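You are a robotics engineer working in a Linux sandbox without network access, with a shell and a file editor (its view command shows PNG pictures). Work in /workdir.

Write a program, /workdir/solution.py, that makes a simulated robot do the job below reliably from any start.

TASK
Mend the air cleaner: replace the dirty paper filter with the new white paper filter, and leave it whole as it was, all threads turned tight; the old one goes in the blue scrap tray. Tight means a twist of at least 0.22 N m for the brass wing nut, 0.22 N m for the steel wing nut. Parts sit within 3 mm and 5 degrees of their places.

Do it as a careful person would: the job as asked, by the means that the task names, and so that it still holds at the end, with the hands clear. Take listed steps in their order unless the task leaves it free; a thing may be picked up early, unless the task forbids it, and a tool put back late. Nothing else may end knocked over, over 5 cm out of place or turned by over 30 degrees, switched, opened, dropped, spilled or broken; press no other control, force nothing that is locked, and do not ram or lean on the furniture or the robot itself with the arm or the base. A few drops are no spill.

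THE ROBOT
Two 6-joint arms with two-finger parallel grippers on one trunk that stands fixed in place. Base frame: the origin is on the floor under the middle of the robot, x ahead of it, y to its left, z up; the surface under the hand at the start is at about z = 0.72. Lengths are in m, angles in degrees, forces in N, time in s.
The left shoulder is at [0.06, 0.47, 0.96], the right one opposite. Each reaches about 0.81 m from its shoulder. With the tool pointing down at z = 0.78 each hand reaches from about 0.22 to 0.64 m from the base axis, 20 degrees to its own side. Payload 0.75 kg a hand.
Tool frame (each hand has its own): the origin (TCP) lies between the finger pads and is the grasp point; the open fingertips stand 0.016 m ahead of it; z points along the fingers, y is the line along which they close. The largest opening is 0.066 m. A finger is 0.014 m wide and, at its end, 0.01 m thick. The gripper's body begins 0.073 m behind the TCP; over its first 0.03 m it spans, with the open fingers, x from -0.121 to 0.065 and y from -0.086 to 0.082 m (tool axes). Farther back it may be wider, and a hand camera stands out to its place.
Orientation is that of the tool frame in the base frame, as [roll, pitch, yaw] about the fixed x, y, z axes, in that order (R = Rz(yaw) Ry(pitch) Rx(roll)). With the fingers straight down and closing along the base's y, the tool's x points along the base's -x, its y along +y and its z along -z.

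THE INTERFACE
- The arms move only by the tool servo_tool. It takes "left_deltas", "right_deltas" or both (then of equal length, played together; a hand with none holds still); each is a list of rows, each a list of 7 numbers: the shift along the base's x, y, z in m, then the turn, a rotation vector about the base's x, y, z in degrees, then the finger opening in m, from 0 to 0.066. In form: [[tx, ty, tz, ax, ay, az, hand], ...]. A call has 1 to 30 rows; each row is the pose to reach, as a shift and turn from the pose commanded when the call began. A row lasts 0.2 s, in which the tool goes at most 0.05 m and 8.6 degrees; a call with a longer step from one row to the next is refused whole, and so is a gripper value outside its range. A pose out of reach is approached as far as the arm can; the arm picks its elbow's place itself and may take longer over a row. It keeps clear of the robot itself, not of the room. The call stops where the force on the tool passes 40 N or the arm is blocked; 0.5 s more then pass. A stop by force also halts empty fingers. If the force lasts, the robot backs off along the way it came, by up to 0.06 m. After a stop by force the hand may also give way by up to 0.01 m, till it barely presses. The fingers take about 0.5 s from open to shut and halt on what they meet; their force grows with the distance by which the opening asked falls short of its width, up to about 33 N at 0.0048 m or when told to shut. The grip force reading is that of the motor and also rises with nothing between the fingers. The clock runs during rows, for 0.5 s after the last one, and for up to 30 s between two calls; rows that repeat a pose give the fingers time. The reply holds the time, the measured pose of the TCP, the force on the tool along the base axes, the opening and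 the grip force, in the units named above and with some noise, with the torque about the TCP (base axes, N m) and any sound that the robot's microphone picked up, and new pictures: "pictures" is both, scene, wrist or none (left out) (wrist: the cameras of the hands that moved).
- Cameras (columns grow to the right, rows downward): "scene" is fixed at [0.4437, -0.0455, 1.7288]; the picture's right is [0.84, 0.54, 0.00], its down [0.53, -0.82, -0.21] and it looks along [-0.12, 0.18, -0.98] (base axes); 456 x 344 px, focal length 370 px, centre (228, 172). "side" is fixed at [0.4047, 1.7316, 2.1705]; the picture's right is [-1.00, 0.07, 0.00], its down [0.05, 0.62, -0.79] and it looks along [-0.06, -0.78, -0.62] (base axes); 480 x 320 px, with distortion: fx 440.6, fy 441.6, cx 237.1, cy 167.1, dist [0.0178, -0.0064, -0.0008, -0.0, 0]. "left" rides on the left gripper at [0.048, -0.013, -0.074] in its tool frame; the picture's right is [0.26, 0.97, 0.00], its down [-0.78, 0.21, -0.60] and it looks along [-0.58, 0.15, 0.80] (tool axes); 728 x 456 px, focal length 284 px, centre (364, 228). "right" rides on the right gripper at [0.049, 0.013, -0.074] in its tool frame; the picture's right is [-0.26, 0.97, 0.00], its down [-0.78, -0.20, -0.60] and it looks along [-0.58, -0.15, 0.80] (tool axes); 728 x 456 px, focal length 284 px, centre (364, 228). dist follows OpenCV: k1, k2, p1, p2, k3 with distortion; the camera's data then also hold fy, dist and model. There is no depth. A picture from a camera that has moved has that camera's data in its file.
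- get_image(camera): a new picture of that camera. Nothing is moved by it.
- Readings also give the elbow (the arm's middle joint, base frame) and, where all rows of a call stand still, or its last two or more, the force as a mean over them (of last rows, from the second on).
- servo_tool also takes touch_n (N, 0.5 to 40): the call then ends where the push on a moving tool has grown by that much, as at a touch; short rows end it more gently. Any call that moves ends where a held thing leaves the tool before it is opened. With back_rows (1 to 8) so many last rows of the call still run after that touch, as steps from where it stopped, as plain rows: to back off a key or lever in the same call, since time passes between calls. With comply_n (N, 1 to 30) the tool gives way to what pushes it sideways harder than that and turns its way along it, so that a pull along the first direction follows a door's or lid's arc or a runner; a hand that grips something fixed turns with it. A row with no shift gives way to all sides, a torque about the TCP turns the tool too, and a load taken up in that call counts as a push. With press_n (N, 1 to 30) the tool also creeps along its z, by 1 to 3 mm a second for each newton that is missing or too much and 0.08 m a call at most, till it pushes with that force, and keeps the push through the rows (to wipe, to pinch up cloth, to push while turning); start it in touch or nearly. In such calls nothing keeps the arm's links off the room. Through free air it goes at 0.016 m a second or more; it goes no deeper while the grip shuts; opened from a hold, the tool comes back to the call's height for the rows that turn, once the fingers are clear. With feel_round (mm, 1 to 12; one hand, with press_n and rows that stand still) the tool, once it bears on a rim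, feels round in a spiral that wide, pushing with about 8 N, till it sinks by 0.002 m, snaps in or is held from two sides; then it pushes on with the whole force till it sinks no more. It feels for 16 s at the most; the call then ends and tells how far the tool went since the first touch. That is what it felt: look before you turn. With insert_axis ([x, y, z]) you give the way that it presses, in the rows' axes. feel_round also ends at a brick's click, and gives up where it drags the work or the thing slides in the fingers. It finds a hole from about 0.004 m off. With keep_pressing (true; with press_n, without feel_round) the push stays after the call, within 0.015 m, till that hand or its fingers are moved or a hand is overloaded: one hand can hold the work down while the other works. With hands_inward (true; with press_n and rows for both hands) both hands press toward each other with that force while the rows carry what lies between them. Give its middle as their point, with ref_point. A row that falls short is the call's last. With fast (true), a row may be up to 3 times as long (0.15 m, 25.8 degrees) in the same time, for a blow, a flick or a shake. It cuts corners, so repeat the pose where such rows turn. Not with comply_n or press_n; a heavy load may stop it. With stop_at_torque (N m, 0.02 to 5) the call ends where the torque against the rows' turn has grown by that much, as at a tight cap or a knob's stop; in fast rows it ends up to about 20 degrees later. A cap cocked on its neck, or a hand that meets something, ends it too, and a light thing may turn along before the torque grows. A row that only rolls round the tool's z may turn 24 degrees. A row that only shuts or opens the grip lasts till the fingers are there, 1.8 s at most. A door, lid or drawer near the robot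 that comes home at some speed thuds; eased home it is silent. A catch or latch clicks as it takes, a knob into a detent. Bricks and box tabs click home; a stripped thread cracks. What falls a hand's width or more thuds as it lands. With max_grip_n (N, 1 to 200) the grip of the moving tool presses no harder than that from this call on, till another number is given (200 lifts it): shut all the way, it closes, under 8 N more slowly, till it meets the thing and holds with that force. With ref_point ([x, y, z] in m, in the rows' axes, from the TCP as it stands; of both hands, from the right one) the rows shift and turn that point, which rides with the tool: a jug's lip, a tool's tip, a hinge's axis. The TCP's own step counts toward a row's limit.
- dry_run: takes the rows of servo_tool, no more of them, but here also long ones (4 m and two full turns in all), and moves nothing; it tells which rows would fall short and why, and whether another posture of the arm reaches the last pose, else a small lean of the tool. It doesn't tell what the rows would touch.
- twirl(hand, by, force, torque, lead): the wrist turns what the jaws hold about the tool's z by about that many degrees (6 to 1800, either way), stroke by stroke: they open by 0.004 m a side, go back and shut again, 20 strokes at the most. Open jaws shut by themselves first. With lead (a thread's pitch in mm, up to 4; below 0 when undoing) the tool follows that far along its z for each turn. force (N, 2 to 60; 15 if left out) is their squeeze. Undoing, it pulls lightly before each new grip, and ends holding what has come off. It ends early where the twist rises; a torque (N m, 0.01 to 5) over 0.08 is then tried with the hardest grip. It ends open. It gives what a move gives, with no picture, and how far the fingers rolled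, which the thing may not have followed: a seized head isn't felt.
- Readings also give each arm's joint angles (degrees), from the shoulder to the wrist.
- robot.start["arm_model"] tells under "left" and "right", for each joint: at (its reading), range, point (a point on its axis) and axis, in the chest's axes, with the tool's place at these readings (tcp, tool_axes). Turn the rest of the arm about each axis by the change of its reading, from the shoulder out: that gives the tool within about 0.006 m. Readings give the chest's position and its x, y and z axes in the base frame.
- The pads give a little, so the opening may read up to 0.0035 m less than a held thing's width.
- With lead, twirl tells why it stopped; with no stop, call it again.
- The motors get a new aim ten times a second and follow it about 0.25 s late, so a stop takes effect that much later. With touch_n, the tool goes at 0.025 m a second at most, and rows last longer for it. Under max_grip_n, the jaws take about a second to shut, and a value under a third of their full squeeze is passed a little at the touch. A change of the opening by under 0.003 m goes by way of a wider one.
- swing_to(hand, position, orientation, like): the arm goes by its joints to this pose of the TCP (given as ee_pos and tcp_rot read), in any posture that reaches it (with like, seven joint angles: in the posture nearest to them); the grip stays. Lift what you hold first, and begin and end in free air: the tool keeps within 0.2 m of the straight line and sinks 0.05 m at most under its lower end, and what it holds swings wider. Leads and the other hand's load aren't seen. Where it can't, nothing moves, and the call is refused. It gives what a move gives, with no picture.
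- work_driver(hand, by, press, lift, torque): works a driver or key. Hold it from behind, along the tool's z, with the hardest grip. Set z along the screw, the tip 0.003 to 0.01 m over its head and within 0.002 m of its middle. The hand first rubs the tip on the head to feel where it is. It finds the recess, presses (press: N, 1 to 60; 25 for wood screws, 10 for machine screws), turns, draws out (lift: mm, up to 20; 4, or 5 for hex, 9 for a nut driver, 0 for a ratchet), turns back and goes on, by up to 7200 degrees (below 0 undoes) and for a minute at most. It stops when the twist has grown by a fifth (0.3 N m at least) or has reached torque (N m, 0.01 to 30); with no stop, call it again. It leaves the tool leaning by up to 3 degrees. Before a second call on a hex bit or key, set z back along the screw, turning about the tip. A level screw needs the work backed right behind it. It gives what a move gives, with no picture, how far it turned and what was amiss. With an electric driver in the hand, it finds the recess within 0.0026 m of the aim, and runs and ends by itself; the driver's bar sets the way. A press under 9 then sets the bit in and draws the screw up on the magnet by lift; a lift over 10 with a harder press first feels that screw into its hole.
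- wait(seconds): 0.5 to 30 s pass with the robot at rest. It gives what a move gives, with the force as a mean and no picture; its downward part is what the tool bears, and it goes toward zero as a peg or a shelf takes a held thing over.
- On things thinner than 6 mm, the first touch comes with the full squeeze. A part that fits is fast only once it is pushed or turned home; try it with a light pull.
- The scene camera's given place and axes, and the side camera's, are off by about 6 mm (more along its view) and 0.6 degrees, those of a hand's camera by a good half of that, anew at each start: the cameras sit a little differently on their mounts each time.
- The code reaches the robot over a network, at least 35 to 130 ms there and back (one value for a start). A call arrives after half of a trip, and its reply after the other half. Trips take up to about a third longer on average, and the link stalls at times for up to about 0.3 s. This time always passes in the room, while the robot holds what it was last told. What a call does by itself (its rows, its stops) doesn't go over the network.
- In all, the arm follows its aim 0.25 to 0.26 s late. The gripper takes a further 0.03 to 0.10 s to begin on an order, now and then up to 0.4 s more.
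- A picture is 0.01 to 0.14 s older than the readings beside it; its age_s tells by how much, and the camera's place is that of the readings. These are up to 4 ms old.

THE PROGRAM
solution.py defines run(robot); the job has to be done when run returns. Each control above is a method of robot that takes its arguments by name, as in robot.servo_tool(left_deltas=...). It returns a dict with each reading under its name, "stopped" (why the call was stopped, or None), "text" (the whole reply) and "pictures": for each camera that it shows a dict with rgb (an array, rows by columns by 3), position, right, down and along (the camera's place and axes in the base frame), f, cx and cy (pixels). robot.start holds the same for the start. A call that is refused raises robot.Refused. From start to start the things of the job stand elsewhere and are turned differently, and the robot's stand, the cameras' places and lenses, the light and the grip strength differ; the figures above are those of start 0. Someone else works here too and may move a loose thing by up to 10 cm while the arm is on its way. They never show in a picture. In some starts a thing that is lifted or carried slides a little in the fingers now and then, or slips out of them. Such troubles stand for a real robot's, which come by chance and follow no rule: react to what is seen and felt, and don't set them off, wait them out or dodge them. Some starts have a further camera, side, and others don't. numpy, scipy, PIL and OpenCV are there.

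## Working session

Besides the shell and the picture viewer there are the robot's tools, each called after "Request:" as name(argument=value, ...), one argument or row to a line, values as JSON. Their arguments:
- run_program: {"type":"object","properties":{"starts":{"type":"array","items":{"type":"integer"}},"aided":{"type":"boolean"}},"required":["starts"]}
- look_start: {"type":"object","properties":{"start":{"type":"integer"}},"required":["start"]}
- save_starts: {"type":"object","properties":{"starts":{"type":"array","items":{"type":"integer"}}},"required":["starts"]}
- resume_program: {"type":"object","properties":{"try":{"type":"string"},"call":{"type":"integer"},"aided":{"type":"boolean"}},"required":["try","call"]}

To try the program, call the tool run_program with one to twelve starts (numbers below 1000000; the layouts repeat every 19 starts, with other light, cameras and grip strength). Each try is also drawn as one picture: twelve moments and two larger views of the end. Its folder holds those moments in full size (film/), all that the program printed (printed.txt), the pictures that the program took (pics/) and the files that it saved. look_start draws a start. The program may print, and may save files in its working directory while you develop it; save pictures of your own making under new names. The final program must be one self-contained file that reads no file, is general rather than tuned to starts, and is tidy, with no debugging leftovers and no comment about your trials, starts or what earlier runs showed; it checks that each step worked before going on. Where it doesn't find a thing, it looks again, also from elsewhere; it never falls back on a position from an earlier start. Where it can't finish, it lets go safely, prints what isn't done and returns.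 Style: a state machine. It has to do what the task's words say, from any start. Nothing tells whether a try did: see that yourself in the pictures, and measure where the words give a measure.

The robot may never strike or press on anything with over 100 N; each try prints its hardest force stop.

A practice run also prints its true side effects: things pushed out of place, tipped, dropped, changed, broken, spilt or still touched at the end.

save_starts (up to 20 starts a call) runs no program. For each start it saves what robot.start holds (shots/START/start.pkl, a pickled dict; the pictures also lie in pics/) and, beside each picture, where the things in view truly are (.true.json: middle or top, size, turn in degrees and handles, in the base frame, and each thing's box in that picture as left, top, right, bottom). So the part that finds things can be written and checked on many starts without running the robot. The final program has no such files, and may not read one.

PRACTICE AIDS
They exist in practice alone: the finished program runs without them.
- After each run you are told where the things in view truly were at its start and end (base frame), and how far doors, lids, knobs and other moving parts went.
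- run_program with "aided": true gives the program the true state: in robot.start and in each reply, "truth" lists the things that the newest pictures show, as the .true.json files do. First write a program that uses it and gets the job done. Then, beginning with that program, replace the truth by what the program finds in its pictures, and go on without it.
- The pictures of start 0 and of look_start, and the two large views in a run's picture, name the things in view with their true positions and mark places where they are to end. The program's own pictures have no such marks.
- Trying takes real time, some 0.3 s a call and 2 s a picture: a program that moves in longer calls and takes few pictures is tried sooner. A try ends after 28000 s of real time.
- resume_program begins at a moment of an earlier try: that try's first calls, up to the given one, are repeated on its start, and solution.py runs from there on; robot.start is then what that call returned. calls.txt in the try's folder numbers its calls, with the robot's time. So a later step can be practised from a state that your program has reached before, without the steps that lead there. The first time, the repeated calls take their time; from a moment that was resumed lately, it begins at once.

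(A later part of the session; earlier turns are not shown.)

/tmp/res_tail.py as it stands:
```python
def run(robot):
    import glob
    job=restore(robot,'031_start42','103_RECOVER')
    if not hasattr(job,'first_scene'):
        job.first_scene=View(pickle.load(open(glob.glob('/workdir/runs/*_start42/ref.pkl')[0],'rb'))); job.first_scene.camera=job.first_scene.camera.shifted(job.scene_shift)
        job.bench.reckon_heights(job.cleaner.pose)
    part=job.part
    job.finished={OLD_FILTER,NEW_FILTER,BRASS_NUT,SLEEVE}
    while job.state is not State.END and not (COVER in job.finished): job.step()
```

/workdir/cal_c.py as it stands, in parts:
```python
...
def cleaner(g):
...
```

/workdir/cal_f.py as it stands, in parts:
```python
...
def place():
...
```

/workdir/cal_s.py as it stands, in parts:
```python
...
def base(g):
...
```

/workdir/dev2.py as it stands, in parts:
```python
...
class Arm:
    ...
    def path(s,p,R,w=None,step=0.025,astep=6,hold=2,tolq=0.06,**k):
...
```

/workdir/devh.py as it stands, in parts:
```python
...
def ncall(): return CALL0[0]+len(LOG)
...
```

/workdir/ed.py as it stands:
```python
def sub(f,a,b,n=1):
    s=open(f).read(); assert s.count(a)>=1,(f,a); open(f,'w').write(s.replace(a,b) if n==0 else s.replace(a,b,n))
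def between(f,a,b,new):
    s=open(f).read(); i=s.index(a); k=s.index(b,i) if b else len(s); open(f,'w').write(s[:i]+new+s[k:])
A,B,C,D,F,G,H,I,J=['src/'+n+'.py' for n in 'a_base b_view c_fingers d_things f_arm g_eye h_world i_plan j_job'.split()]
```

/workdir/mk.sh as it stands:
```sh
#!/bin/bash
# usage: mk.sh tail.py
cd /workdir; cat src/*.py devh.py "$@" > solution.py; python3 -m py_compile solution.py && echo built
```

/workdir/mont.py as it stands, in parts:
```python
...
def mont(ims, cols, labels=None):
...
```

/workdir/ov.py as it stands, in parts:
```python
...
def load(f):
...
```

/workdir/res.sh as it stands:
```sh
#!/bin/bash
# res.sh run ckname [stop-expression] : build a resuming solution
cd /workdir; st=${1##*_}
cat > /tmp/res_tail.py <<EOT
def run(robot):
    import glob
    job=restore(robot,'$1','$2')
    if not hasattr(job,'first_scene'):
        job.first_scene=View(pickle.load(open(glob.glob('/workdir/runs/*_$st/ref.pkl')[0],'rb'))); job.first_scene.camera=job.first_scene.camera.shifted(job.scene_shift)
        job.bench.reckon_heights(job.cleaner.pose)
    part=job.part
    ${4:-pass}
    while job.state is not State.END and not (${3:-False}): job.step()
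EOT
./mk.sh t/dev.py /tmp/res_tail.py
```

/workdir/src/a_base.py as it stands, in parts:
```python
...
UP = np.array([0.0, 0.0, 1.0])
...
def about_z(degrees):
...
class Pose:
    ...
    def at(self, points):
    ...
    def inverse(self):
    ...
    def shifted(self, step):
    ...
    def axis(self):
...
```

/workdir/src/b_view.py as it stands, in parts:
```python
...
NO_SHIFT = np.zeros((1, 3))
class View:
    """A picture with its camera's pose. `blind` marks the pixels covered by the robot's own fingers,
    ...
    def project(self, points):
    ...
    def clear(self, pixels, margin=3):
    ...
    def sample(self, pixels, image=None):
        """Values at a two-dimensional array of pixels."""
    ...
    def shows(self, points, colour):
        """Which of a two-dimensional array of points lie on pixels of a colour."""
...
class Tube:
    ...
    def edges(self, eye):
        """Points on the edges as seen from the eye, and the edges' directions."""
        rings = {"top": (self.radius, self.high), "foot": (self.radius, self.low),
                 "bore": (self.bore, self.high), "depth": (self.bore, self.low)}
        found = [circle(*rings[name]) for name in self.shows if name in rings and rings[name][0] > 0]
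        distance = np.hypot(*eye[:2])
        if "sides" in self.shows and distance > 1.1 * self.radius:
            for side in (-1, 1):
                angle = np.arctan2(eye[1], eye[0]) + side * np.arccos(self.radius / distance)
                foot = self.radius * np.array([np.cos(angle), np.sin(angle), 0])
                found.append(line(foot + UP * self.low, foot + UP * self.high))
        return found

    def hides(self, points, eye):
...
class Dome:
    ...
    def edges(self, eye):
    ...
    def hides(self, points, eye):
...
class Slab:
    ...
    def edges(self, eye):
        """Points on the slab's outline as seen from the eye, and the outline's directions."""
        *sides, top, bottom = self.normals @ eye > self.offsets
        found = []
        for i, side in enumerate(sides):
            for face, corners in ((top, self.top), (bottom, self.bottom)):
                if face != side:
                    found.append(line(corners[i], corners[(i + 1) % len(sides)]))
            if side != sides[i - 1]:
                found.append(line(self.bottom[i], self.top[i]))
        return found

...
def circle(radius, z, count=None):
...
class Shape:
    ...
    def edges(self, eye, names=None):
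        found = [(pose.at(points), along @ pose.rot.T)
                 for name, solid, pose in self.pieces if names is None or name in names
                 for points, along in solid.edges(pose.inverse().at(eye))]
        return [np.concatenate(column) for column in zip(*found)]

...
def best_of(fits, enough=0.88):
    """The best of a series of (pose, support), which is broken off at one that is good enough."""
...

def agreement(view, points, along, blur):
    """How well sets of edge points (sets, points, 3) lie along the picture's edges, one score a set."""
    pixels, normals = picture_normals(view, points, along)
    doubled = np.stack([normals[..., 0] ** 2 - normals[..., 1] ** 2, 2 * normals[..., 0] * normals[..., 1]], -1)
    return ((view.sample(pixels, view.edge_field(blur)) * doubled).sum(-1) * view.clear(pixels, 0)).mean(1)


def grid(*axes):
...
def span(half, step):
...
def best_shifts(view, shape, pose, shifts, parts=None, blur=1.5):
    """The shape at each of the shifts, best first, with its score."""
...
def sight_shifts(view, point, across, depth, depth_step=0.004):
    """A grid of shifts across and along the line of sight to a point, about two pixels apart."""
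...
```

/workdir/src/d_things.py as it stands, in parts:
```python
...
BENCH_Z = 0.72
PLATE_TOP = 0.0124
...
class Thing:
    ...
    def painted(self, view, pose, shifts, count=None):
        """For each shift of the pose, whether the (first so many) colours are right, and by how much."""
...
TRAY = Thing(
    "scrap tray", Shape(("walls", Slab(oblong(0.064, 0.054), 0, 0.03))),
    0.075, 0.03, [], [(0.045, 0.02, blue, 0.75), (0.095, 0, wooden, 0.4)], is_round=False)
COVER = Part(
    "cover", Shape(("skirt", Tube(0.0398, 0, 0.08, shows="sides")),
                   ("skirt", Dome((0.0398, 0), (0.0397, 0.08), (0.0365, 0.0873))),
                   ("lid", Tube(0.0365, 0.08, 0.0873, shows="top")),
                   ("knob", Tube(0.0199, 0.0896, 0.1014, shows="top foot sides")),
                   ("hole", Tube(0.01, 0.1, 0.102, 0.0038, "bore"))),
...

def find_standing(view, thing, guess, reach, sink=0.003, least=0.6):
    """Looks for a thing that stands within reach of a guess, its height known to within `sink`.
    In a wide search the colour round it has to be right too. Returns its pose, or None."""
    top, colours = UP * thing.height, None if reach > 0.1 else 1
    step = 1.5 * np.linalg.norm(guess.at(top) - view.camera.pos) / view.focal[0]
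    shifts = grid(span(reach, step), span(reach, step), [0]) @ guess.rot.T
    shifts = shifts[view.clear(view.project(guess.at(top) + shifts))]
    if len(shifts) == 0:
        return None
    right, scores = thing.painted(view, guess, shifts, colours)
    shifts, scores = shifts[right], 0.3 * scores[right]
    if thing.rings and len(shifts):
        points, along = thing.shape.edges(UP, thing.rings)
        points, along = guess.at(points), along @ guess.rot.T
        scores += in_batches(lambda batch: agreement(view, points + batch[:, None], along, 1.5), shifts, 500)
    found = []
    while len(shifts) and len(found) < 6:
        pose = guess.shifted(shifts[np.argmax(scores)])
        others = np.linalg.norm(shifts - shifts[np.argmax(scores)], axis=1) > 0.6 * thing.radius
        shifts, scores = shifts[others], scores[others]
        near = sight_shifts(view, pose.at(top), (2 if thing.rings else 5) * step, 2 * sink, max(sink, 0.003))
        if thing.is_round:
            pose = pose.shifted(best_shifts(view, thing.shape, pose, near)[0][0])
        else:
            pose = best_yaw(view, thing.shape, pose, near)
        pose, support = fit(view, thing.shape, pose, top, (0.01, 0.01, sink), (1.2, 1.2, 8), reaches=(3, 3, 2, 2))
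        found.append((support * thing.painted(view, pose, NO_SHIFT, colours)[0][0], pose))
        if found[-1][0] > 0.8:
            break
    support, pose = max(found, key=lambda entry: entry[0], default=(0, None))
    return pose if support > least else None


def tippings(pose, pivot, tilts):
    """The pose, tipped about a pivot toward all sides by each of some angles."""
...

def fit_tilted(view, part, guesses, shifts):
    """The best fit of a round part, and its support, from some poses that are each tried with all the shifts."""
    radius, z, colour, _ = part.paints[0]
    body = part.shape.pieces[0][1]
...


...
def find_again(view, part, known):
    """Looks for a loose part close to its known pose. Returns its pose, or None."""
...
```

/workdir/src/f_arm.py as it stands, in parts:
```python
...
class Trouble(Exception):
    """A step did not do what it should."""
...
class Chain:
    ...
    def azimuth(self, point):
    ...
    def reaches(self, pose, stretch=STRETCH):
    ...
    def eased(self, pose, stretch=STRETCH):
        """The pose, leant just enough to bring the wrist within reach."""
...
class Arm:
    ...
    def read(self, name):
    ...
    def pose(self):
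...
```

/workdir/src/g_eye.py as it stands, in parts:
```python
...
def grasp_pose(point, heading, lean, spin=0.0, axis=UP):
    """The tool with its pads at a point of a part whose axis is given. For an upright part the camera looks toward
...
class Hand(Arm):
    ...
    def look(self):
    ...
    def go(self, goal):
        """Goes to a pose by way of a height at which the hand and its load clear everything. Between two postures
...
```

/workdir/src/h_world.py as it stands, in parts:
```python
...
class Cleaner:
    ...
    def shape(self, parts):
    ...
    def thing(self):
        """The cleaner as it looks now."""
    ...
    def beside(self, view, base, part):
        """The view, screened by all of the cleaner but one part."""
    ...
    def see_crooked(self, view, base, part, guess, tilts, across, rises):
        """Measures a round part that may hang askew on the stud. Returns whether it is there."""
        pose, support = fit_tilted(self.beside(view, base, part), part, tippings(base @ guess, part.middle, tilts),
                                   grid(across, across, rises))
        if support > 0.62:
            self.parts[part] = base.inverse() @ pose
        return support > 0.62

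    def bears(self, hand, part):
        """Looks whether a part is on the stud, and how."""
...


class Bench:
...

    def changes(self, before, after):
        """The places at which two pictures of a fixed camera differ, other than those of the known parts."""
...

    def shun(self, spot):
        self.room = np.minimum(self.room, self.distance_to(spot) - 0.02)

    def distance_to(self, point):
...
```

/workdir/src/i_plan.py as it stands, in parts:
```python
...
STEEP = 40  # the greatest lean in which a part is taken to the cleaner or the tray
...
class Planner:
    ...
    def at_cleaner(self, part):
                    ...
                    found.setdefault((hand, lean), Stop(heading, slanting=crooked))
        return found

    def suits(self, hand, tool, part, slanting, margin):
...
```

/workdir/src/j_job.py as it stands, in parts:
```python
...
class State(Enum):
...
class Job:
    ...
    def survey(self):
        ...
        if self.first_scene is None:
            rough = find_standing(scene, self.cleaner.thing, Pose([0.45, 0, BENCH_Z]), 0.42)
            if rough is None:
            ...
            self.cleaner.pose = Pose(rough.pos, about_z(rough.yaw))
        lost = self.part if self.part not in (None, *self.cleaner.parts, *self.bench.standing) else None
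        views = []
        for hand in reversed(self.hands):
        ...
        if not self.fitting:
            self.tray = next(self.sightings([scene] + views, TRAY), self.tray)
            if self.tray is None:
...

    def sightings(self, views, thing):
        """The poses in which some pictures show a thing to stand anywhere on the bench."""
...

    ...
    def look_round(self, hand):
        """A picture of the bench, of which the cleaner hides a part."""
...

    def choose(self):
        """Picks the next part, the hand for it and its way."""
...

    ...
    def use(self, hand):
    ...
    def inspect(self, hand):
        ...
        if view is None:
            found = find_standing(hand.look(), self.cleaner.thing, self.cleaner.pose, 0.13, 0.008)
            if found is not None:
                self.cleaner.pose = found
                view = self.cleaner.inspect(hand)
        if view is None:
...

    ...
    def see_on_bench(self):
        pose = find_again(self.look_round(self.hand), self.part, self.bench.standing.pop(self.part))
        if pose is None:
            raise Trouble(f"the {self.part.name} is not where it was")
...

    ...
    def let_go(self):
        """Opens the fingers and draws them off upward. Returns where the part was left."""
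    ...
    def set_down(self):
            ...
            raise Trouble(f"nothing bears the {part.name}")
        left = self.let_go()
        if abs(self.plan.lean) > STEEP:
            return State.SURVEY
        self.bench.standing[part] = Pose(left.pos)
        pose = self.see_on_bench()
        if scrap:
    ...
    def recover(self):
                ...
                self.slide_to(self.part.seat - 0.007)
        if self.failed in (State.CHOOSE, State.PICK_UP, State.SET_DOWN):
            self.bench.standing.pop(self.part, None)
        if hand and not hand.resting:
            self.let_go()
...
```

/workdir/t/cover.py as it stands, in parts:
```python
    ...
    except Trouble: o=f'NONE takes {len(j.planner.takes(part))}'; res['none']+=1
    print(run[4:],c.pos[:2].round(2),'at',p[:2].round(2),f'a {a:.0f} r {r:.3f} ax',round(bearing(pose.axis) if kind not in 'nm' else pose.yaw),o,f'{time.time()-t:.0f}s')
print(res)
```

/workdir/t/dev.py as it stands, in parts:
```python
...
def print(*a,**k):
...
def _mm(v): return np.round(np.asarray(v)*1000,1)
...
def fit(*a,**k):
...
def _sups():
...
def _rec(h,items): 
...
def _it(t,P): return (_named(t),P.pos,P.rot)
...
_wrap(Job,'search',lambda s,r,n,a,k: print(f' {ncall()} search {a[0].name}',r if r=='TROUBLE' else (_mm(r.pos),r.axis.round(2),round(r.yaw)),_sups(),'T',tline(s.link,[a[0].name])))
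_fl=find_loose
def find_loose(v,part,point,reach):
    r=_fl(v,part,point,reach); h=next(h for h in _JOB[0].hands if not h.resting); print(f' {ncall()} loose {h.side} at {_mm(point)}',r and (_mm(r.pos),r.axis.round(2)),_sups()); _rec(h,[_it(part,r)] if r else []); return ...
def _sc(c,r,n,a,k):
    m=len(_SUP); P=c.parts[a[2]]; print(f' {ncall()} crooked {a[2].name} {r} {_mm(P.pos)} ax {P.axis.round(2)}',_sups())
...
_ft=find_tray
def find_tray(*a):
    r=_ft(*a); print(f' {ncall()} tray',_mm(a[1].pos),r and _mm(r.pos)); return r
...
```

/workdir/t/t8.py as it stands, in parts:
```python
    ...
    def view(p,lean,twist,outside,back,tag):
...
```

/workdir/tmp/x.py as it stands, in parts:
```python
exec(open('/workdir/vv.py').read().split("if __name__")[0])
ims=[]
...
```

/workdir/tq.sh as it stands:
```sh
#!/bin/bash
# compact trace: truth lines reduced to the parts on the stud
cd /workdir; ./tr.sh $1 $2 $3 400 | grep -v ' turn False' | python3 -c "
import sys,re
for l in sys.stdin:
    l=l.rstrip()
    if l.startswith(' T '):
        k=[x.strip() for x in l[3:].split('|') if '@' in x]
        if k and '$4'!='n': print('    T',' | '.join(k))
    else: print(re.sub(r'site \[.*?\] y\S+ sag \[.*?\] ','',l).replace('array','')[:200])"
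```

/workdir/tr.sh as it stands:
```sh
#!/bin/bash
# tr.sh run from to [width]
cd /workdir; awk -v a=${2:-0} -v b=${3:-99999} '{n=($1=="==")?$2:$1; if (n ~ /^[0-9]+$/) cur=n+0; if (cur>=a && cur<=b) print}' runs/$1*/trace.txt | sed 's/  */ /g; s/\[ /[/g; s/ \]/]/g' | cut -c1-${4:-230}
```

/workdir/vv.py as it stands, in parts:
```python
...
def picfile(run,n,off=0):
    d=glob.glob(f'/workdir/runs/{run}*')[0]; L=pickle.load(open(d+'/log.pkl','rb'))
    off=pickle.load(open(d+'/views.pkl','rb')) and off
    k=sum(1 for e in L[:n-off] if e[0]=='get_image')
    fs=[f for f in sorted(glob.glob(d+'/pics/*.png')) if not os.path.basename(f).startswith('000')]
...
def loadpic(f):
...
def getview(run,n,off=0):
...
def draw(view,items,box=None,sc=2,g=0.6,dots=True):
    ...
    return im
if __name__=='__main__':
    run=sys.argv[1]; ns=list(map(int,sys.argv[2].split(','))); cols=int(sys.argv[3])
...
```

```bash
cd /workdir; ls runs | tail -1; ./tq.sh 034 0 9999 n | head -90
```

```text
034_start42
== 103 RECOVER cover sim 219 real 0
 105 grip (0.066,) w 0.066 f 0.1
== 106 SURVEY cover sim 222 real 2
 110 inspect None cover[0. 0. 66.] 0.56 0.51 0.48 0.51 0.5 0.44 0.52 0.35 0.47
 111 crooked cover True [17.3 -10.9 57.6] ax [0.01 -0.01 1.] c0.43! 0.51 0.56 0.57 0.62 0.49 0.52 0.59 0.53
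 111 bears cover True
== 111 CHOOSE cover sim 228 real 22
 plan left lean 20 take 101 None leave 101 None
== 111 GRASP cover sim 228 real 22
 115 inspect None cover[17.3 -10.9 57.6] 0.47 0.48 0.48 0.56 0.51 0.63 0.44 0.62 0.54
GRASP: the cleaner is not where it was
== 116 RECOVER cover sim 245 real 45
 118 grip (0.066,) w 0.066 f 0.0
== 119 SURVEY cover sim 255 real 52
 124 inspect ok cover[17.3 -10.9 57.6] 0.41 0.28 0.44 0.31 .. 12 .. 0.56 0.55 0.93 0.87 c0.44!
 129 inspect None cover[17.3 -10.9 57.6] 0.42 0.43 0.38 0.43 0.44 0.35 0.39 0.37 0.44
SURVEY: the cleaner is not where it was
== 130 RECOVER cover sim 272 real 80
 132 grip (0.066,) w 0.066 f 0.0
== 133 SURVEY cover sim 279 real 83
 137 inspect ok cover[17.3 -10.9 57.6] 0.45 0.47 0.43 0.46 0.64 0.7 0.64 0.76 0.76 c0.44!
 142 inspect None cover[17.3 -10.9 57.6] 0.41 0.39 0.41 0.31 0.4 0.35 0.41 0.35 0.43
SURVEY: the cleaner is not where it was
== 143 RECOVER cover sim 294 real 107
 145 grip (0.066,) w 0.066 f 0.1
== 146 SURVEY cover sim 300 real 111
 150 inspect ok cover[17.3 -10.9 57.6] 0.41 0.43 0.33 0.61 0.62 0.57 0.84 0.84 c0.42!
 155 inspect None cover[17.3 -10.9 57.6] 0.37 0.39 0.42 0.39 0.4 0.31 0.42 0.36 0.37
SURVEY: the cleaner is not where it was
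== 156 RECOVER cover sim 315 real 163
 158 grip (0.066,) w 0.066 f 0.1
== 159 SURVEY cover sim 322 real 168
 163 inspect ok cover[17.3 -10.9 57.6] 0.42 0.47 0.32 0.43 0.61 0.57 0.65 0.87 0.85 c0.43!
 168 inspect None cover[17.3 -10.9 57.6] 0.4 0.4 0.42 0.31 0.41 0.33 0.42 0.3 0.43
SURVEY: the cleaner is not where it was
== 169 RECOVER cover sim 337 real 193
 171 grip (0.066,) w 0.066 f 0.0
== 172 SURVEY cover sim 344 real 198
 176 inspect ok cover[17.3 -10.9 57.6] 0.44 0.47 0.39 0.45 0.4 0.67 0.67 0.63 0.84 0.84 c0.47!
 181 inspect None cover[17.3 -10.9 57.6] 0.43 0.42 0.43 0.35 0.38 0.35 0.43 0.35 0.41
SURVEY: the cleaner is not where it was
== 182 RECOVER cover sim 359 real 223
 184 grip (0.066,) w 0.066 f 0.0
== 185 SURVEY cover sim 366 real 227
 189 inspect ok cover[17.3 -10.9 57.6] 0.44 0.41 0.39 0.6 0.65 0.62 0.82 0.82 c0.44!
 194 inspect None cover[17.3 -10.9 57.6] 0.42 0.41 0.38 0.33 0.37 0.31 0.38 0.35 0.41
SURVEY: the cleaner is not where it was
== 195 LEAVE cover sim 381 real 252
 196 grip (0.066,) w 0.066 f 0.0
 198 grip (0.066,) w 0.0661 f 0.1
not done: cover, steel wing nut
```

```bash
cd /workdir && ls runs/034_start42/pics | head -40 | tr '\n' ' '; python3 - <<'EOF'
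import pickle
L=pickle.load(open('/workdir/runs/034_start42/log.pkl','rb'))
print([(i+104,e[1]) for i,e in enumerate(L) if e[0]=='get_image'][:12])
EOF
```

```text
138_scene.json 138_scene.png 140_right.json 140_right.png 141_right.json 141_right.png 146_left.json 146_left.png 147_left.json 147_left.png 154_scene.json 154_scene.png 156_right.json 156_right.png 158_right.json 158_right.png 161_left.json 161_left.png 162_left.json 162_left.png 168_scene.json 168_scene.png 170_right.json 170_right.png 172_right.json 172_right.png 175_left.json 175_left.png 176_left.json 176_left.png 182_scene.json 182_scene.png 184_right.json 184_right.png 186_right.json 186_right.png 189_left.json 189_left.png 190_left.json 190_left.png [(108, {'camera': 'scene'}), (110, {'camera': 'right'}), (111, {'camera': 'right'}), (115, {'camera': 'left'}), (116, {'camera': 'left'}), (122, {'camera': 'scene'}), (124, {'camera': 'right'}), (126, {'camera': 'right'}), (129, {'camera': 'left'}), (130, {'camera': 'left'}), (135, {'camera': 'scene'}), (137, {'camera': 'right'})]
```

```bash
cd /workdir && ls runs/034_start42/pics/*.png | wc -l; ls runs/034_start42/pics/*.png | sed 's#.*/##' | tr '\n' ' '; df -h /workdir | tail -1; tail -5 runs/034_start42/calls.txt; sed -n '106,112p' runs/034_start42/calls.txt; ls runs/033_start42/pics
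```

```text
35
138_scene.png 140_right.png 141_right.png 146_left.png 147_left.png 154_scene.png 156_right.png 158_right.png 161_left.png 162_left.png 168_scene.png 170_right.png 172_right.png 175_left.png 176_left.png 182_scene.png 184_right.png 186_right.png 189_left.png 190_left.png 196_scene.png 198_right.png 200_right.png 203_left.png 204_left.png 210_scene.png 212_right.png 214_right.png 217_left.png 218_left.png 224_scene.png 226_right.png 228_right.png 231_left.png 232_left.png /dev/vda        252G  3.1G   79G   4% /
194 380.6 s get_image
195 382.5 s get_image
196 385.9 s servo_tool
197 387.9 s swing_to
198 388.9 s servo_tool
106 221.5 s servo_tool
107 224.4 s swing_to
108 224.4 s get_image
109 228.5 s servo_tool
110 228.5 s get_image
111 230.1 s get_image
112 238.3 s swing_to
137_scene.json
137_scene.png
```

```bash
cd /workdir && cat > /tmp/e7.py <<'EOF'
import sys; sys.path.insert(0,'/workdir')
from ed import *
sub(J,'''        lost = self.part if self.part not in (None, *self.cleaner.parts, *self.bench.standing) else None
''','''        lost = self.forget(self.part)
''')
sub(J,'''    def sightings(self''','''    def forget(self, part):
        """Gives up what is known of an unfinished part's place. Returns the part if it may be on the stud."""
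        if part is None or part in self.finished or self.bench.standing.pop(part, None):
            return None
        self.cleaner.parts.pop(part, None)
        return part

    def sightings(self''')
sub(J,'''        if self.failed in (State.CHOOSE, State.PICK_UP, State.SET_DOWN):
            self.bench.standing.pop(self.part, None)
''','')
sub(J,'self.bench.standing.pop(self.part))\n        if pose is None','self.bench.standing[self.part])\n        if pose is None')
sub(J,'''        left = self.let_go()
        if abs(self.plan.lean) > STEEP:
            return State.SURVEY
        self.bench.standing[part] = Pose(left.pos)
''','''        self.bench.standing[part] = Pose(self.let_go().pos)
        if abs(self.plan.lean) > STEEP:
            return State.SURVEY
''')
sub(H,'''        if support > 0.62:
            self.parts[part] = base.inverse() @ pose
        return support > 0.62
''','''        seen = support > 0.7 and pose.tilted
        if seen:
            self.parts[part] = base.inverse() @ pose
        return seen
''')
# vv: offset found by itself
sub('vv.py',"    off=pickle.load(open(d+'/views.pkl','rb')) and off\n","    off=min(int(f.split('ck_')[1].split('_')[0]) for f in glob.glob(d+'/ck_*'))\n")
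EOF
python3 /tmp/e7.py; python3 vv.py 034 110,124,129,137 2 - 1;  ./res.sh 031_start42 103_RECOVER "COVER in job.finished or sum(job.troubles.values())>2" "job.finished={OLD_FILTER,NEW_FILTER,BRASS_NUT,SLEEVE}"
```

```text
built
```

View /workdir/tmp/a.png

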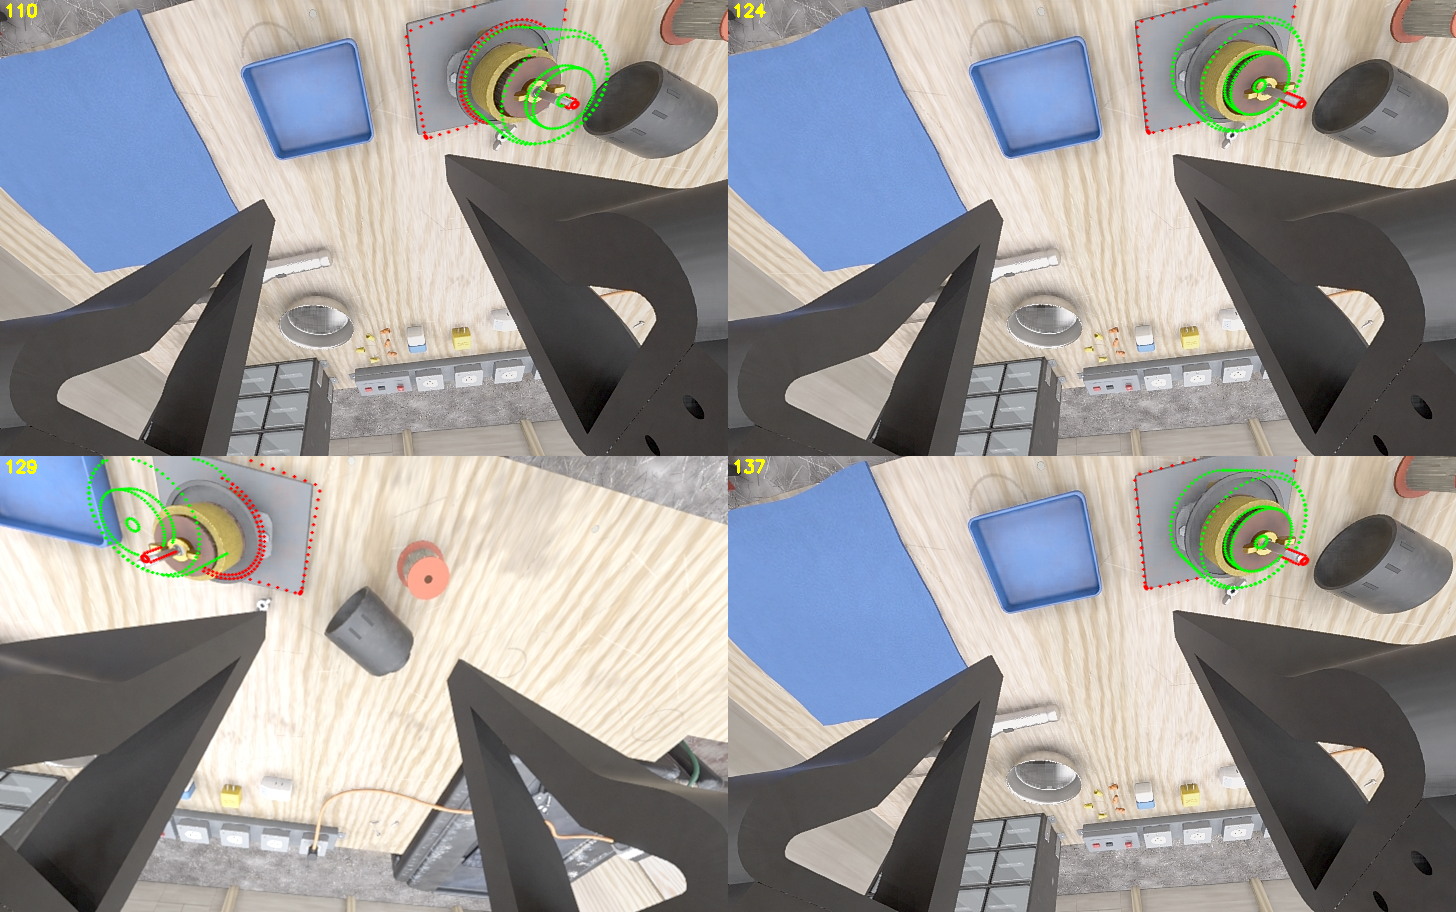

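Request:
resume_program(
  try="031_start42",
  call=103,
  aided=true,
)

```text
start 42: the program ran to its end; ended at 439 s after 60 calls; force stops 0; side effects: none; picture: runs/035_start42/film.png
truly, at the start (base frame, m): white paper filter middle [0.35, 0.269, 0.75], turned -111.0 degrees; air cleaner cover middle [0.355, 0.05, 0.837], turned -90.0 degrees; steel wing nut middle [0.355, 0.05, 0.897], turned -90.0 degrees; scrap top [0.35, -0.15, 0.724], turned -90.0 degrees; air cleaner base middle [0.355, 0.05, 0.81], turned -90.0 degrees; blue scrap tray middle [0.35, -0.15, 0.735], turned -90.0 degrees
truly, at the end (base frame, m): white paper filter middle [0.35, 0.269, 0.75], turned -111.0 degrees; yellow foam sleeve middle [0.357, 0.047, 0.812], turned -90.0 degrees; brass wing nut middle [0.355, 0.049, 0.855], turned -90.0 degrees; air cleaner cover middle [0.44, 0.231, 0.76], turned 147.0 degrees; steel wing nut middle [0.442, 0.079, 0.729], turned 139.0 degrees; dirty paper filter middle [0.355, 0.049, 0.816], turned -90.0 degrees; scrap top [0.35, -0.15, 0.724], turned -90.0 degrees; air cleaner base middle [0.355, 0.049, 0.81], turned -90.0 degrees; blue scrap tray middle [0.35, -0.15, 0.735], turned -90.0 degrees; microfibre cloth middle [0.39, -0.471, 0.723]
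truly, parts that move: top left small parts cabinet drawer slides from 0 (shut) to 125 (open) mm: 0 at the start, 0 to 0 on the way, 0 at the end; second left small parts cabinet drawer slides from 0 (shut) to 125 (open) mm: 0 at the start, 0 to 0 on the way, 0 at the end; phone stop tile slides from 0 (shut) to 1 (open) mm: -0 at the start, -0 to -0 on the way, -0 at the end; pliers jaw turns from 0 (shut) to 32 (open) degrees: 0 at the start, 0 to 0 on the way, 0 at the end
128 CHOOSE: no hand can take the cover to its next place
147 CHOOSE: no hand can take the cover to its next place
163 CHOOSE: no hand can take the cover to its next place
```

```bash
cd /workdir; ls runs | tail -1; ./tq.sh 035 0 9999 n | head -70
```

```text
035_start42
== 103 RECOVER cover sim 219 real 1
 105 grip (0.066,) w 0.066 f 0.1
== 106 SURVEY cover sim 222 real 4
 110 inspect None cover[0. 0. 66.] 0.49 0.48 0.58 0.43 0.57 0.37 0.57 0.39 0.51
 111 crooked cover False [0. 0. 66.] ax [0. 0. 1.] c0.38! 0.51 0.55 0.6 0.61 0.47 0.47 0.54 0.52
 111 bears cover False c0.38!
 112 inspect ok dirty[1.7 -0.5 68.3] brass[-0. 0. 125.7] foam [1.9 1.3 69.5] 0.9 0.97 0.97 d0.86 b0.94 f0.97
 117 inspect None cover[0. 0. 66.] 0.56 0.5 0.42 0.41 0.48 0.3 0.39 0.3 0.38
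 118 crooked cover False [0. 0. 66.] ax [0. 0. 1.] c0.33! 0.53 0.46 0.46 0.44 0.44 0.48 0.45 0.48
 118 bears cover False c0.33!
 119 inspect ok dirty[-0.5 -0.4 65.8] brass[-0.2 -0.1 126.2] foam [2.3 1.4 68.2] 0.77 0.76 0.77 0.95 0.95 d0.86 b0.88 f0.93
 124 loose right at [658.6 -265. 720.] None 0.68 0.48 0.58 0.45 .. 15 .. 0.5 0.57 0.47 0.44 0.49
 128 loose left at [394.3 46. 720.] (([326. , 101. , 767.4]), ([0.45, -0.88, -0.12])) 0.43 0.42 0.37 0.45 .. 14 .. 0.59 0.74 0.68 0.67 0.74
 128 search cover (([326. , 101. , 767.4]), ([0.45, -0.88, -0.12]), 115) T cover [440 231] z-1 t90 | base [0.355, 0.049] y-90.0
== 128 CHOOSE cover sim 296 real 145
CHOOSE: no hand can take the cover to its next place
== 128 RECOVER cover sim 296 real 147
== 128 SURVEY cover sim 296 real 147
 133 inspect ok dirty[-0.5 0.4 64.4] brass[0.1 -0.1 126.1] foam [1.9 1.3 69.7] 0.92 0.95 0.95 d0.91 b0.94 f0.97
 138 inspect ok dirty[-0.2 -0.2 65.5] brass[-0.9 -0.5 127.5] foam [2.2 1.4 68.] 0.85 0.94 0.94 d0.83 b0.86 f0.93
 143 loose right at [657.6 -262. 720.] None 0.44 0.66 0.43 0.59 .. 15 .. 0.33 0.42 0.43 0.54 0.49
 147 loose left at [394.3 46. 720.] (([325.2, 96.5, 767.5]), ([0.53, -0.84, -0.13])) 0.56 0.29 0.39 0.33 .. 14 .. 0.78 0.73 0.5 0.51 0.66
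 147 search cover (([325.2, 96.5, 767.5]), ([0.53, -0.84, -0.13]), 124) T cover [440 231] z-1 t90 | base [0.355, 0.049] y-90.0
== 147 CHOOSE cover sim 360 real 248
CHOOSE: no hand can take the cover to its next place
== 147 RECOVER cover sim 360 real 251
== 147 SURVEY cover sim 360 real 251
 152 inspect ok dirty[-0.6 0.5 64.2] brass[0.1 -0.1 126.1] foam [1.8 1.2 69.5] 0.83 0.89 0.97 d0.95 b0.9 f0.96
 157 inspect ok dirty[0.6 0.3 64.4] brass[-0.1 0. 126.] foam [1.9 1.2 69.7] 0.86 0.94 0.94 d0.89 b0.89 f0.91
 161 loose left at [749.6 488.7 720.] None 0.6 0.47 0.58 0.49 .. 31 .. 0.5 0.52 0.52 0.57 0.34
 163 loose left at [394.4 46. 720.] (([315.4, 89.9, 762.4]), ([0.7 , -0.72, -0.03])) 0.56 0.3 0.34 0.27 .. 14 .. 0.0 0.8 0.33 0.69 0.48
 163 search cover (([315.4, 89.9, 762.4]), ([0.7 , -0.72, -0.03]), 137) T cover [440 231] z-1 t90 | base [0.355, 0.049] y-90.0
== 163 CHOOSE cover sim 439 real 390
CHOOSE: no hand can take the cover to its next place
```

```bash
cd /workdir && cat > /tmp/e8.py <<'EOF'
import sys; sys.path.insert(0,'/workdir')
from ed import *
sub(D,'''def find_standing(view, thing, guess, reach, sink=0.003, least=0.6):
    """Looks for a thing that stands within reach of a guess, its height known to within `sink`.
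    In a wide search the colour round it has to be right too. Returns its pose, or None."""''','''def fit_standing(view, thing, guess, reach, sink=0.006):
    """The best fit, and its support, of a thing that stands within reach of a guess, its height known to within
    `sink`. In a wide search the colour round it has to be right too."""''')
sub(D,'''    if len(shifts) == 0:
        return None
    right, scores''','''    if len(shifts) == 0:
        return None, 0.0
    right, scores''')
sub(D,'''        found.append((support * thing.painted(view, pose, NO_SHIFT, colours)[0][0], pose))
        if found[-1][0] > 0.8:
            break
    support, pose = max(found, key=lambda entry: entry[0], default=(0, None))
    return pose if support > least else None
''','''        yield pose, support * thing.painted(view, pose, NO_SHIFT, colours)[0][0]
''')
sub(D,'''def fit_standing(view, thing, guess, reach, sink=0.006):
    """The best fit, and its support, of a thing''','''def standing_fits(view, thing, guess, reach, sink=0.006):
    """Fits, the likeliest first, of a thing''')
sub(D,'''        return None, 0.0
    right, scores''','''        return
    right, scores''')
sub(D,'''    found = []
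    while len(shifts) and len(found) < 6:
''','''    for _ in range(6):
        if len(shifts) == 0:
            return
''')
between(D,'def fit_tilted(','def find_tray','''def tilted_fits(view, part, guesses, shifts):
    """Fits, the likeliest first, of a round part from some poses that are each tried with all the shifts."""
    radius, z, colour, _ = part.paints[0]
    body = part.shape.pieces[0][1]
    skin = np.vstack([circle(radius, z, 12)[0], circle(body.radius, (body.low + body.high) / 2, 24)[0]])
    starts = []
    for guess in guesses:
        showing = guess.at(skin[~part.shape.hides(skin, guess.inverse().at(view.camera.pos))])
        coloured = shifts[view.shows(showing + shifts[:, None], colour).mean(1) > 0.55]
        if len(coloured):
            ranked, scores = best_shifts(view, part.shape, guess, coloured)
            starts.append((scores[0], guess.shifted(ranked[0])))
    for _, start in sorted(starts, key=lambda entry: -entry[0])[:8]:
        yield fit(view, part.shape, start, part.middle, 0.008, (6, 6, 0), (5, 4, 3, 2, 2))


def loose_fits(view, part, point, reach):
    """Fits of a part that stands, leans or lies within reach of a point on the bench."""
    foot = Pose([*point[:2], BENCH_Z])
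    yield from standing_fits(view, part, foot.shifted(UP * PLATE_TOP / 2), reach, 0.008)
    if part.is_round:
        rims = np.vstack([part.shape.edges(UP)[0], circle(part.radius, 0)[0]])
        guesses = [guess.shifted(UP * (BENCH_Z - guess.at(rims)[:, 2].min()))
                   for guess in tippings(foot, part.middle, (15, 30, 45, 60, 76, 93))]
        yield from tilted_fits(view, part, guesses, grid(span(reach, 0.003), span(reach, 0.003), [0]))


def fits_near(view, part, known):
    """Fits of a loose part close to its known pose."""
    if not known.tilted:
        return standing_fits(view, part, Pose(known.pos), 0.025)
    near = sight_shifts(view, known.at(part.middle), 0.02, 0.012)
    return tilted_fits(view, part, tippings(known, part.middle, (0, 8)), near)


''')
sub(B,'''def agreement(''','''def found(fits, least=0.6, enough=0.8):
    """The pose of the best of some fits, or None if it has less than the least support."""
    pose, support = best_of(fits, enough)
    return pose if support > least else None


def agreement(''')
for f in (B,):
    s=open(f).read()
    s=s.replace('found = [','edges = [').replace('found.append','edges.append').replace('return found\n','return edges\n').replace('zip(*found)','zip(*edges)')
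    open(f,'w').write(s)
s=open(C).read(); open(C,'w').write(s.replace('found = [','edges = [').replace('found.append','edges.append').replace('return found\n','return edges\n'))
s=open(I).read(); open(I,'w').write(s.replace('found','stops'))
between(H,'        pose, support = fit_tilted(','    def bears','''        guesses = tippings(base @ guess, part.middle, tilts)
        pose = found(tilted_fits(self.beside(view, base, part), part, guesses, grid(across, across, rises)), 0.7, 0.88)
        seen = pose is not None and pose.tilted
        if seen:
            self.parts[part] = base.inverse() @ pose
        return seen

''')
sub(J,'find_standing(scene, self.cleaner.thing, Pose([0.45, 0, BENCH_Z]), 0.42)','found(standing_fits(scene, self.cleaner.thing, Pose([0.45, 0, BENCH_Z]), 0.42, 0.003))')
sub(J,'''            found = find_standing(hand.look(), self.cleaner.thing, self.cleaner.pose, 0.13, 0.008)
            if found is not None:
                self.cleaner.pose = found
''','''            if pose := found(standing_fits(hand.look(), self.cleaner.thing, self.cleaner.pose, 0.13, 0.008)):
                self.cleaner.pose = pose
''')
sub(J,'find_again(self.look_round(self.hand), self.part, self.bench.standing[self.part])','found(fits_near(self.hand.look(), self.part, self.bench.standing[self.part]))')
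sub(J,'self.tray = next(self.sightings([scene] + views, TRAY), self.tray)','self.tray = self.sighting([scene] + views, TRAY) or self.tray')
between(J,'    def sightings(self','    def choose(self)','''    def sighting(self, views, thing):
        """The pose in which a thing seems to stand anywhere on the bench, going by some pictures, or None."""
        middle = Pose([*self.cleaner.pose.pos[:2], BENCH_Z])
        pose = found(entry for view in views for entry in standing_fits(view, thing, middle, 0.45))
        return pose and Pose([*pose.pos[:2], BENCH_Z], about_z(pose.yaw))

    def search(self, part, scene, views):
        """Finds a loose part. It looks from close by wherever the bench has changed, wherever the part seems to be
        and round the cleaner, first with the nearer hand and then with the other."""
        middle = self.cleaner.pose.pos
        points = self.bench.changes(self.first_scene, scene, middle)[:5]
        if pose := self.sighting(views + [scene], part):
            points.append(pose.pos)
        for rank in range(len(self.hands)):
            if pose := found((entry for point in points + [middle] for entry in self.look_over(point, rank, part)), 0.7, 0.85):
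                return pose
        raise Trouble(f"the {part.name} is not to be seen")

    def look_over(self, point, rank, part):
        """Fits of a part round a point, as one of the hands sees it from above."""
        hand = sorted(self.hands, key=lambda hand: np.linalg.norm(point - hand.chain.shoulder))[rank]
        over = hand.chain.eased(grasp_pose([*point[:2], BENCH_Z + 0.24], hand.chain.azimuth(point), 0))
        if hand.chain.reaches(over):
            self.use(hand)
            hand.go(over)
            for pose, support in loose_fits(hand.look(), part, point, 0.09):
                others = [self.cleaner.pose, *self.bench.standing.values()]
                if all(np.linalg.norm((pose.at(part.middle) - other.pos)[:2]) > part.radius for other in others):
                    yield pose, support

''')
between(H,'    def changes(self','    def shun','''    def changes(self, before, after, cleaner):
        """The places, away from the cleaner and the known parts, at which two pictures of a fixed camera differ,
        the nearest to the cleaner first."""
        pixels = after.project(self.cells)
        change = np.log((after.sample(pixels) + 20) / (after.sample(pixels, before.soft) + 20))
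        differs = (np.abs(change - np.median(change, axis=(0, 1))).max(2) > 0.15) & after.clear(pixels)
        differs &= self.distance_to(cleaner) > 0.075
        for part, pose in self.standing.items():
            differs &= self.distance_to(pose.at(part.middle)) > part.radius + 0.3 * part.height + 0.01
        count, patches = cv2.connectedComponents(differs.astype(np.uint8))
        places = [self.cells[patches == patch].mean(0) for patch in range(1, count) if (patches == patch).sum() > 3]
        return sorted(places, key=lambda place: np.linalg.norm(place - cleaner))

''')
between('t/dev.py','_fl=find_loose','def _sc(','''_lf=loose_fits
def loose_fits(v,part,point,reach):
    h=next(h for h in _JOB[0].hands if not h.resting); _SUP.clear(); R=[]
    for r in _lf(v,part,point,reach):
        R.append(r)
        if r[1]>0.85: break
    r,s=best_of(R); print(f' {ncall()} loose {h.side} at {_mm(point)}',r and (_mm(r.pos),r.axis.round(2)),_sups()); _rec(h,[_it(part,r)] if r else []); return R
''')
EOF
python3 /tmp/e8.py; ./mk.sh t/dev.py; cat > t/lo.py <<'EOF'
exec(open('/workdir/vv.py').read().split("if __name__")[0])
import time
j=load('035_start42','128_CHOOSE'); j.bench.standing.pop(COVER)
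sc=View(loadpic(picfile('035',108))); sc.camera=j.first_scene.camera
print([p.round(3) for p in j.bench.changes(j.first_scene,sc,j.cleaner.pose.pos)])
ims=[]
for n,pt in ((119,[0.45,0.22]),(128,[0.45,0.2]),(128,[0.394,0.046]),(112,[0.45,0.22])):
    v,_=getview('035',n); t=time.time(); R=list(loose_fits(v,COVER,np.array(pt),0.09)); P,s=best_of(R,2); print(n,[round(float(s),2) for _,s in R],P.at(COVER.middle),P.axis,f'{time.time()-t:.0f}s'); ims.append(draw(v,[(COVER,P)],None,1))
cv2.imwrite('tmp/a.png',mont(ims,2,list('abcd')))
EOF
python3 t/lo.py
```

```text
built
[array([0.446, 0.026, 0.72 ]), array([0.448, 0.235, 0.72 ]), array([0.228, 0.404, 0.72 ])]
119 [0.4, 0.46, 0.0, 0.39, 0.36, 0.93, 0.93, 0.7, 0.66, 0.63, 0.61, 0.95, 0.57] [0.44   0.2408 0.7571] [0.5043 0.8635 0.0033] 8s
128 [0.51, 1.0, 0.56, 0.63, 0.5, 0.51, 0.37, 1.0] [0.4355 0.2369 0.7589] [ 0.5093  0.8606 -0.0052] 11s
128 [0.0, 0.0, 0.0, 0.0, 0.61, 0.58, 0.58, 0.61, 0.63, 0.71, 0.64, 0.52] [ 0.3489 -0.0059  0.7814] [ 0.0482 -0.8977  0.438 ] 8s
112 [0.49, 0.41, 0.41, 0.0, 0.0, 0.0, 1.0, 0.57, 1.0, 0.69, 0.45, 0.59, 0.59, 0.5] [0.4507 0.227  0.7622] [0.5816 0.8135 0.0013] 21s
```

View /workdir/tmp/a.png

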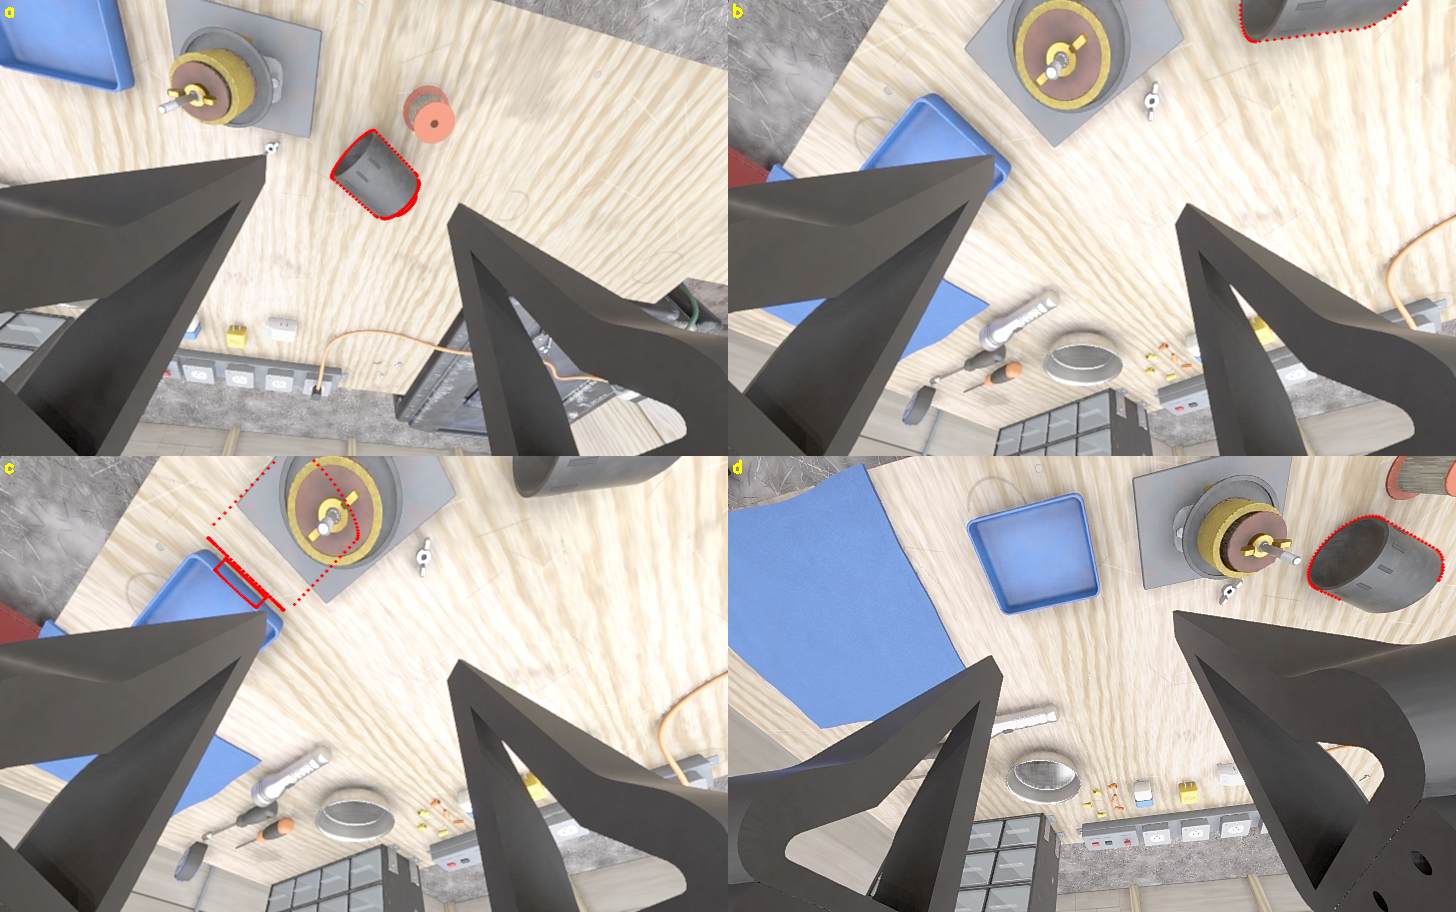

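```bash
cd /workdir && cat > /tmp/e9.py <<'EOF'
import sys; sys.path.insert(0,'/workdir')
from ed import *
sub(J,'''            if pose := found((entry for point in points + [middle] for entry in self.look_over(point, rank, part)), 0.7, 0.85):
''','''            fits = (entry for point in points + [middle] for entry in self.look_over(point, rank, part))
            if pose := found(fits, 0.78 if part.is_round else 0.7, 0.86):
''')
sub(J,'''        over = hand.chain.eased(grasp_pose([*point[:2], BENCH_Z + 0.24], hand.chain.azimuth(point), 0))
''','''        heading = hand.chain.azimuth(point)
        over = hand.chain.eased(grasp_pose([*point[:2], BENCH_Z] + about_z(heading) @ [-0.045, 0, 0.235], heading, 0))
''')
sub('t/dev.py','if r[1]>0.85: break','if r[1]>0.86: break')
EOF
python3 /tmp/e9.py; ./res.sh 031_start42 103_RECOVER "COVER in job.finished or sum(job.troubles.values())>1" "job.finished={OLD_FILTER,NEW_FILTER,BRASS_NUT,SLEEVE}"
```

```text
built
```

Request:
resume_program(
  try="031_start42",
  call=103,
  aided=true,
)

```text
start 42: the program ran to its end; ended at 453 s after 95 calls; force stops 0; side effects: none; picture: runs/036_start42/film.png
truly, at the start (base frame, m): white paper filter middle [0.35, 0.269, 0.75], turned -111.0 degrees; air cleaner cover middle [0.355, 0.05, 0.837], turned -90.0 degrees; steel wing nut middle [0.355, 0.05, 0.897], turned -90.0 degrees; scrap top [0.35, -0.15, 0.724], turned -90.0 degrees; air cleaner base middle [0.355, 0.05, 0.81], turned -90.0 degrees; blue scrap tray middle [0.35, -0.15, 0.735], turned -90.0 degrees
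truly, at the end (base frame, m): white paper filter middle [0.35, 0.269, 0.75], turned -111.0 degrees; yellow foam sleeve middle [0.355, 0.049, 0.812], turned -90.0 degrees; brass wing nut middle [0.355, 0.049, 0.855], turned -90.0 degrees; air cleaner cover middle [0.355, 0.051, 0.84], turned 97.0 degrees; steel wing nut middle [0.442, 0.079, 0.729], turned 139.0 degrees; dirty paper filter middle [0.355, 0.049, 0.816], turned -90.0 degrees; scrap top [0.35, -0.15, 0.724], turned -90.0 degrees; air cleaner base middle [0.355, 0.049, 0.81], turned -90.0 degrees; blue scrap tray middle [0.35, -0.15, 0.735], turned -90.0 degrees; microfibre cloth middle [0.39, -0.471, 0.723]
truly, parts that move: pliers jaw turns from 0 (shut) to 32 (open) degrees: 0 at the start, 0 to 0 on the way, 0 at the end
```

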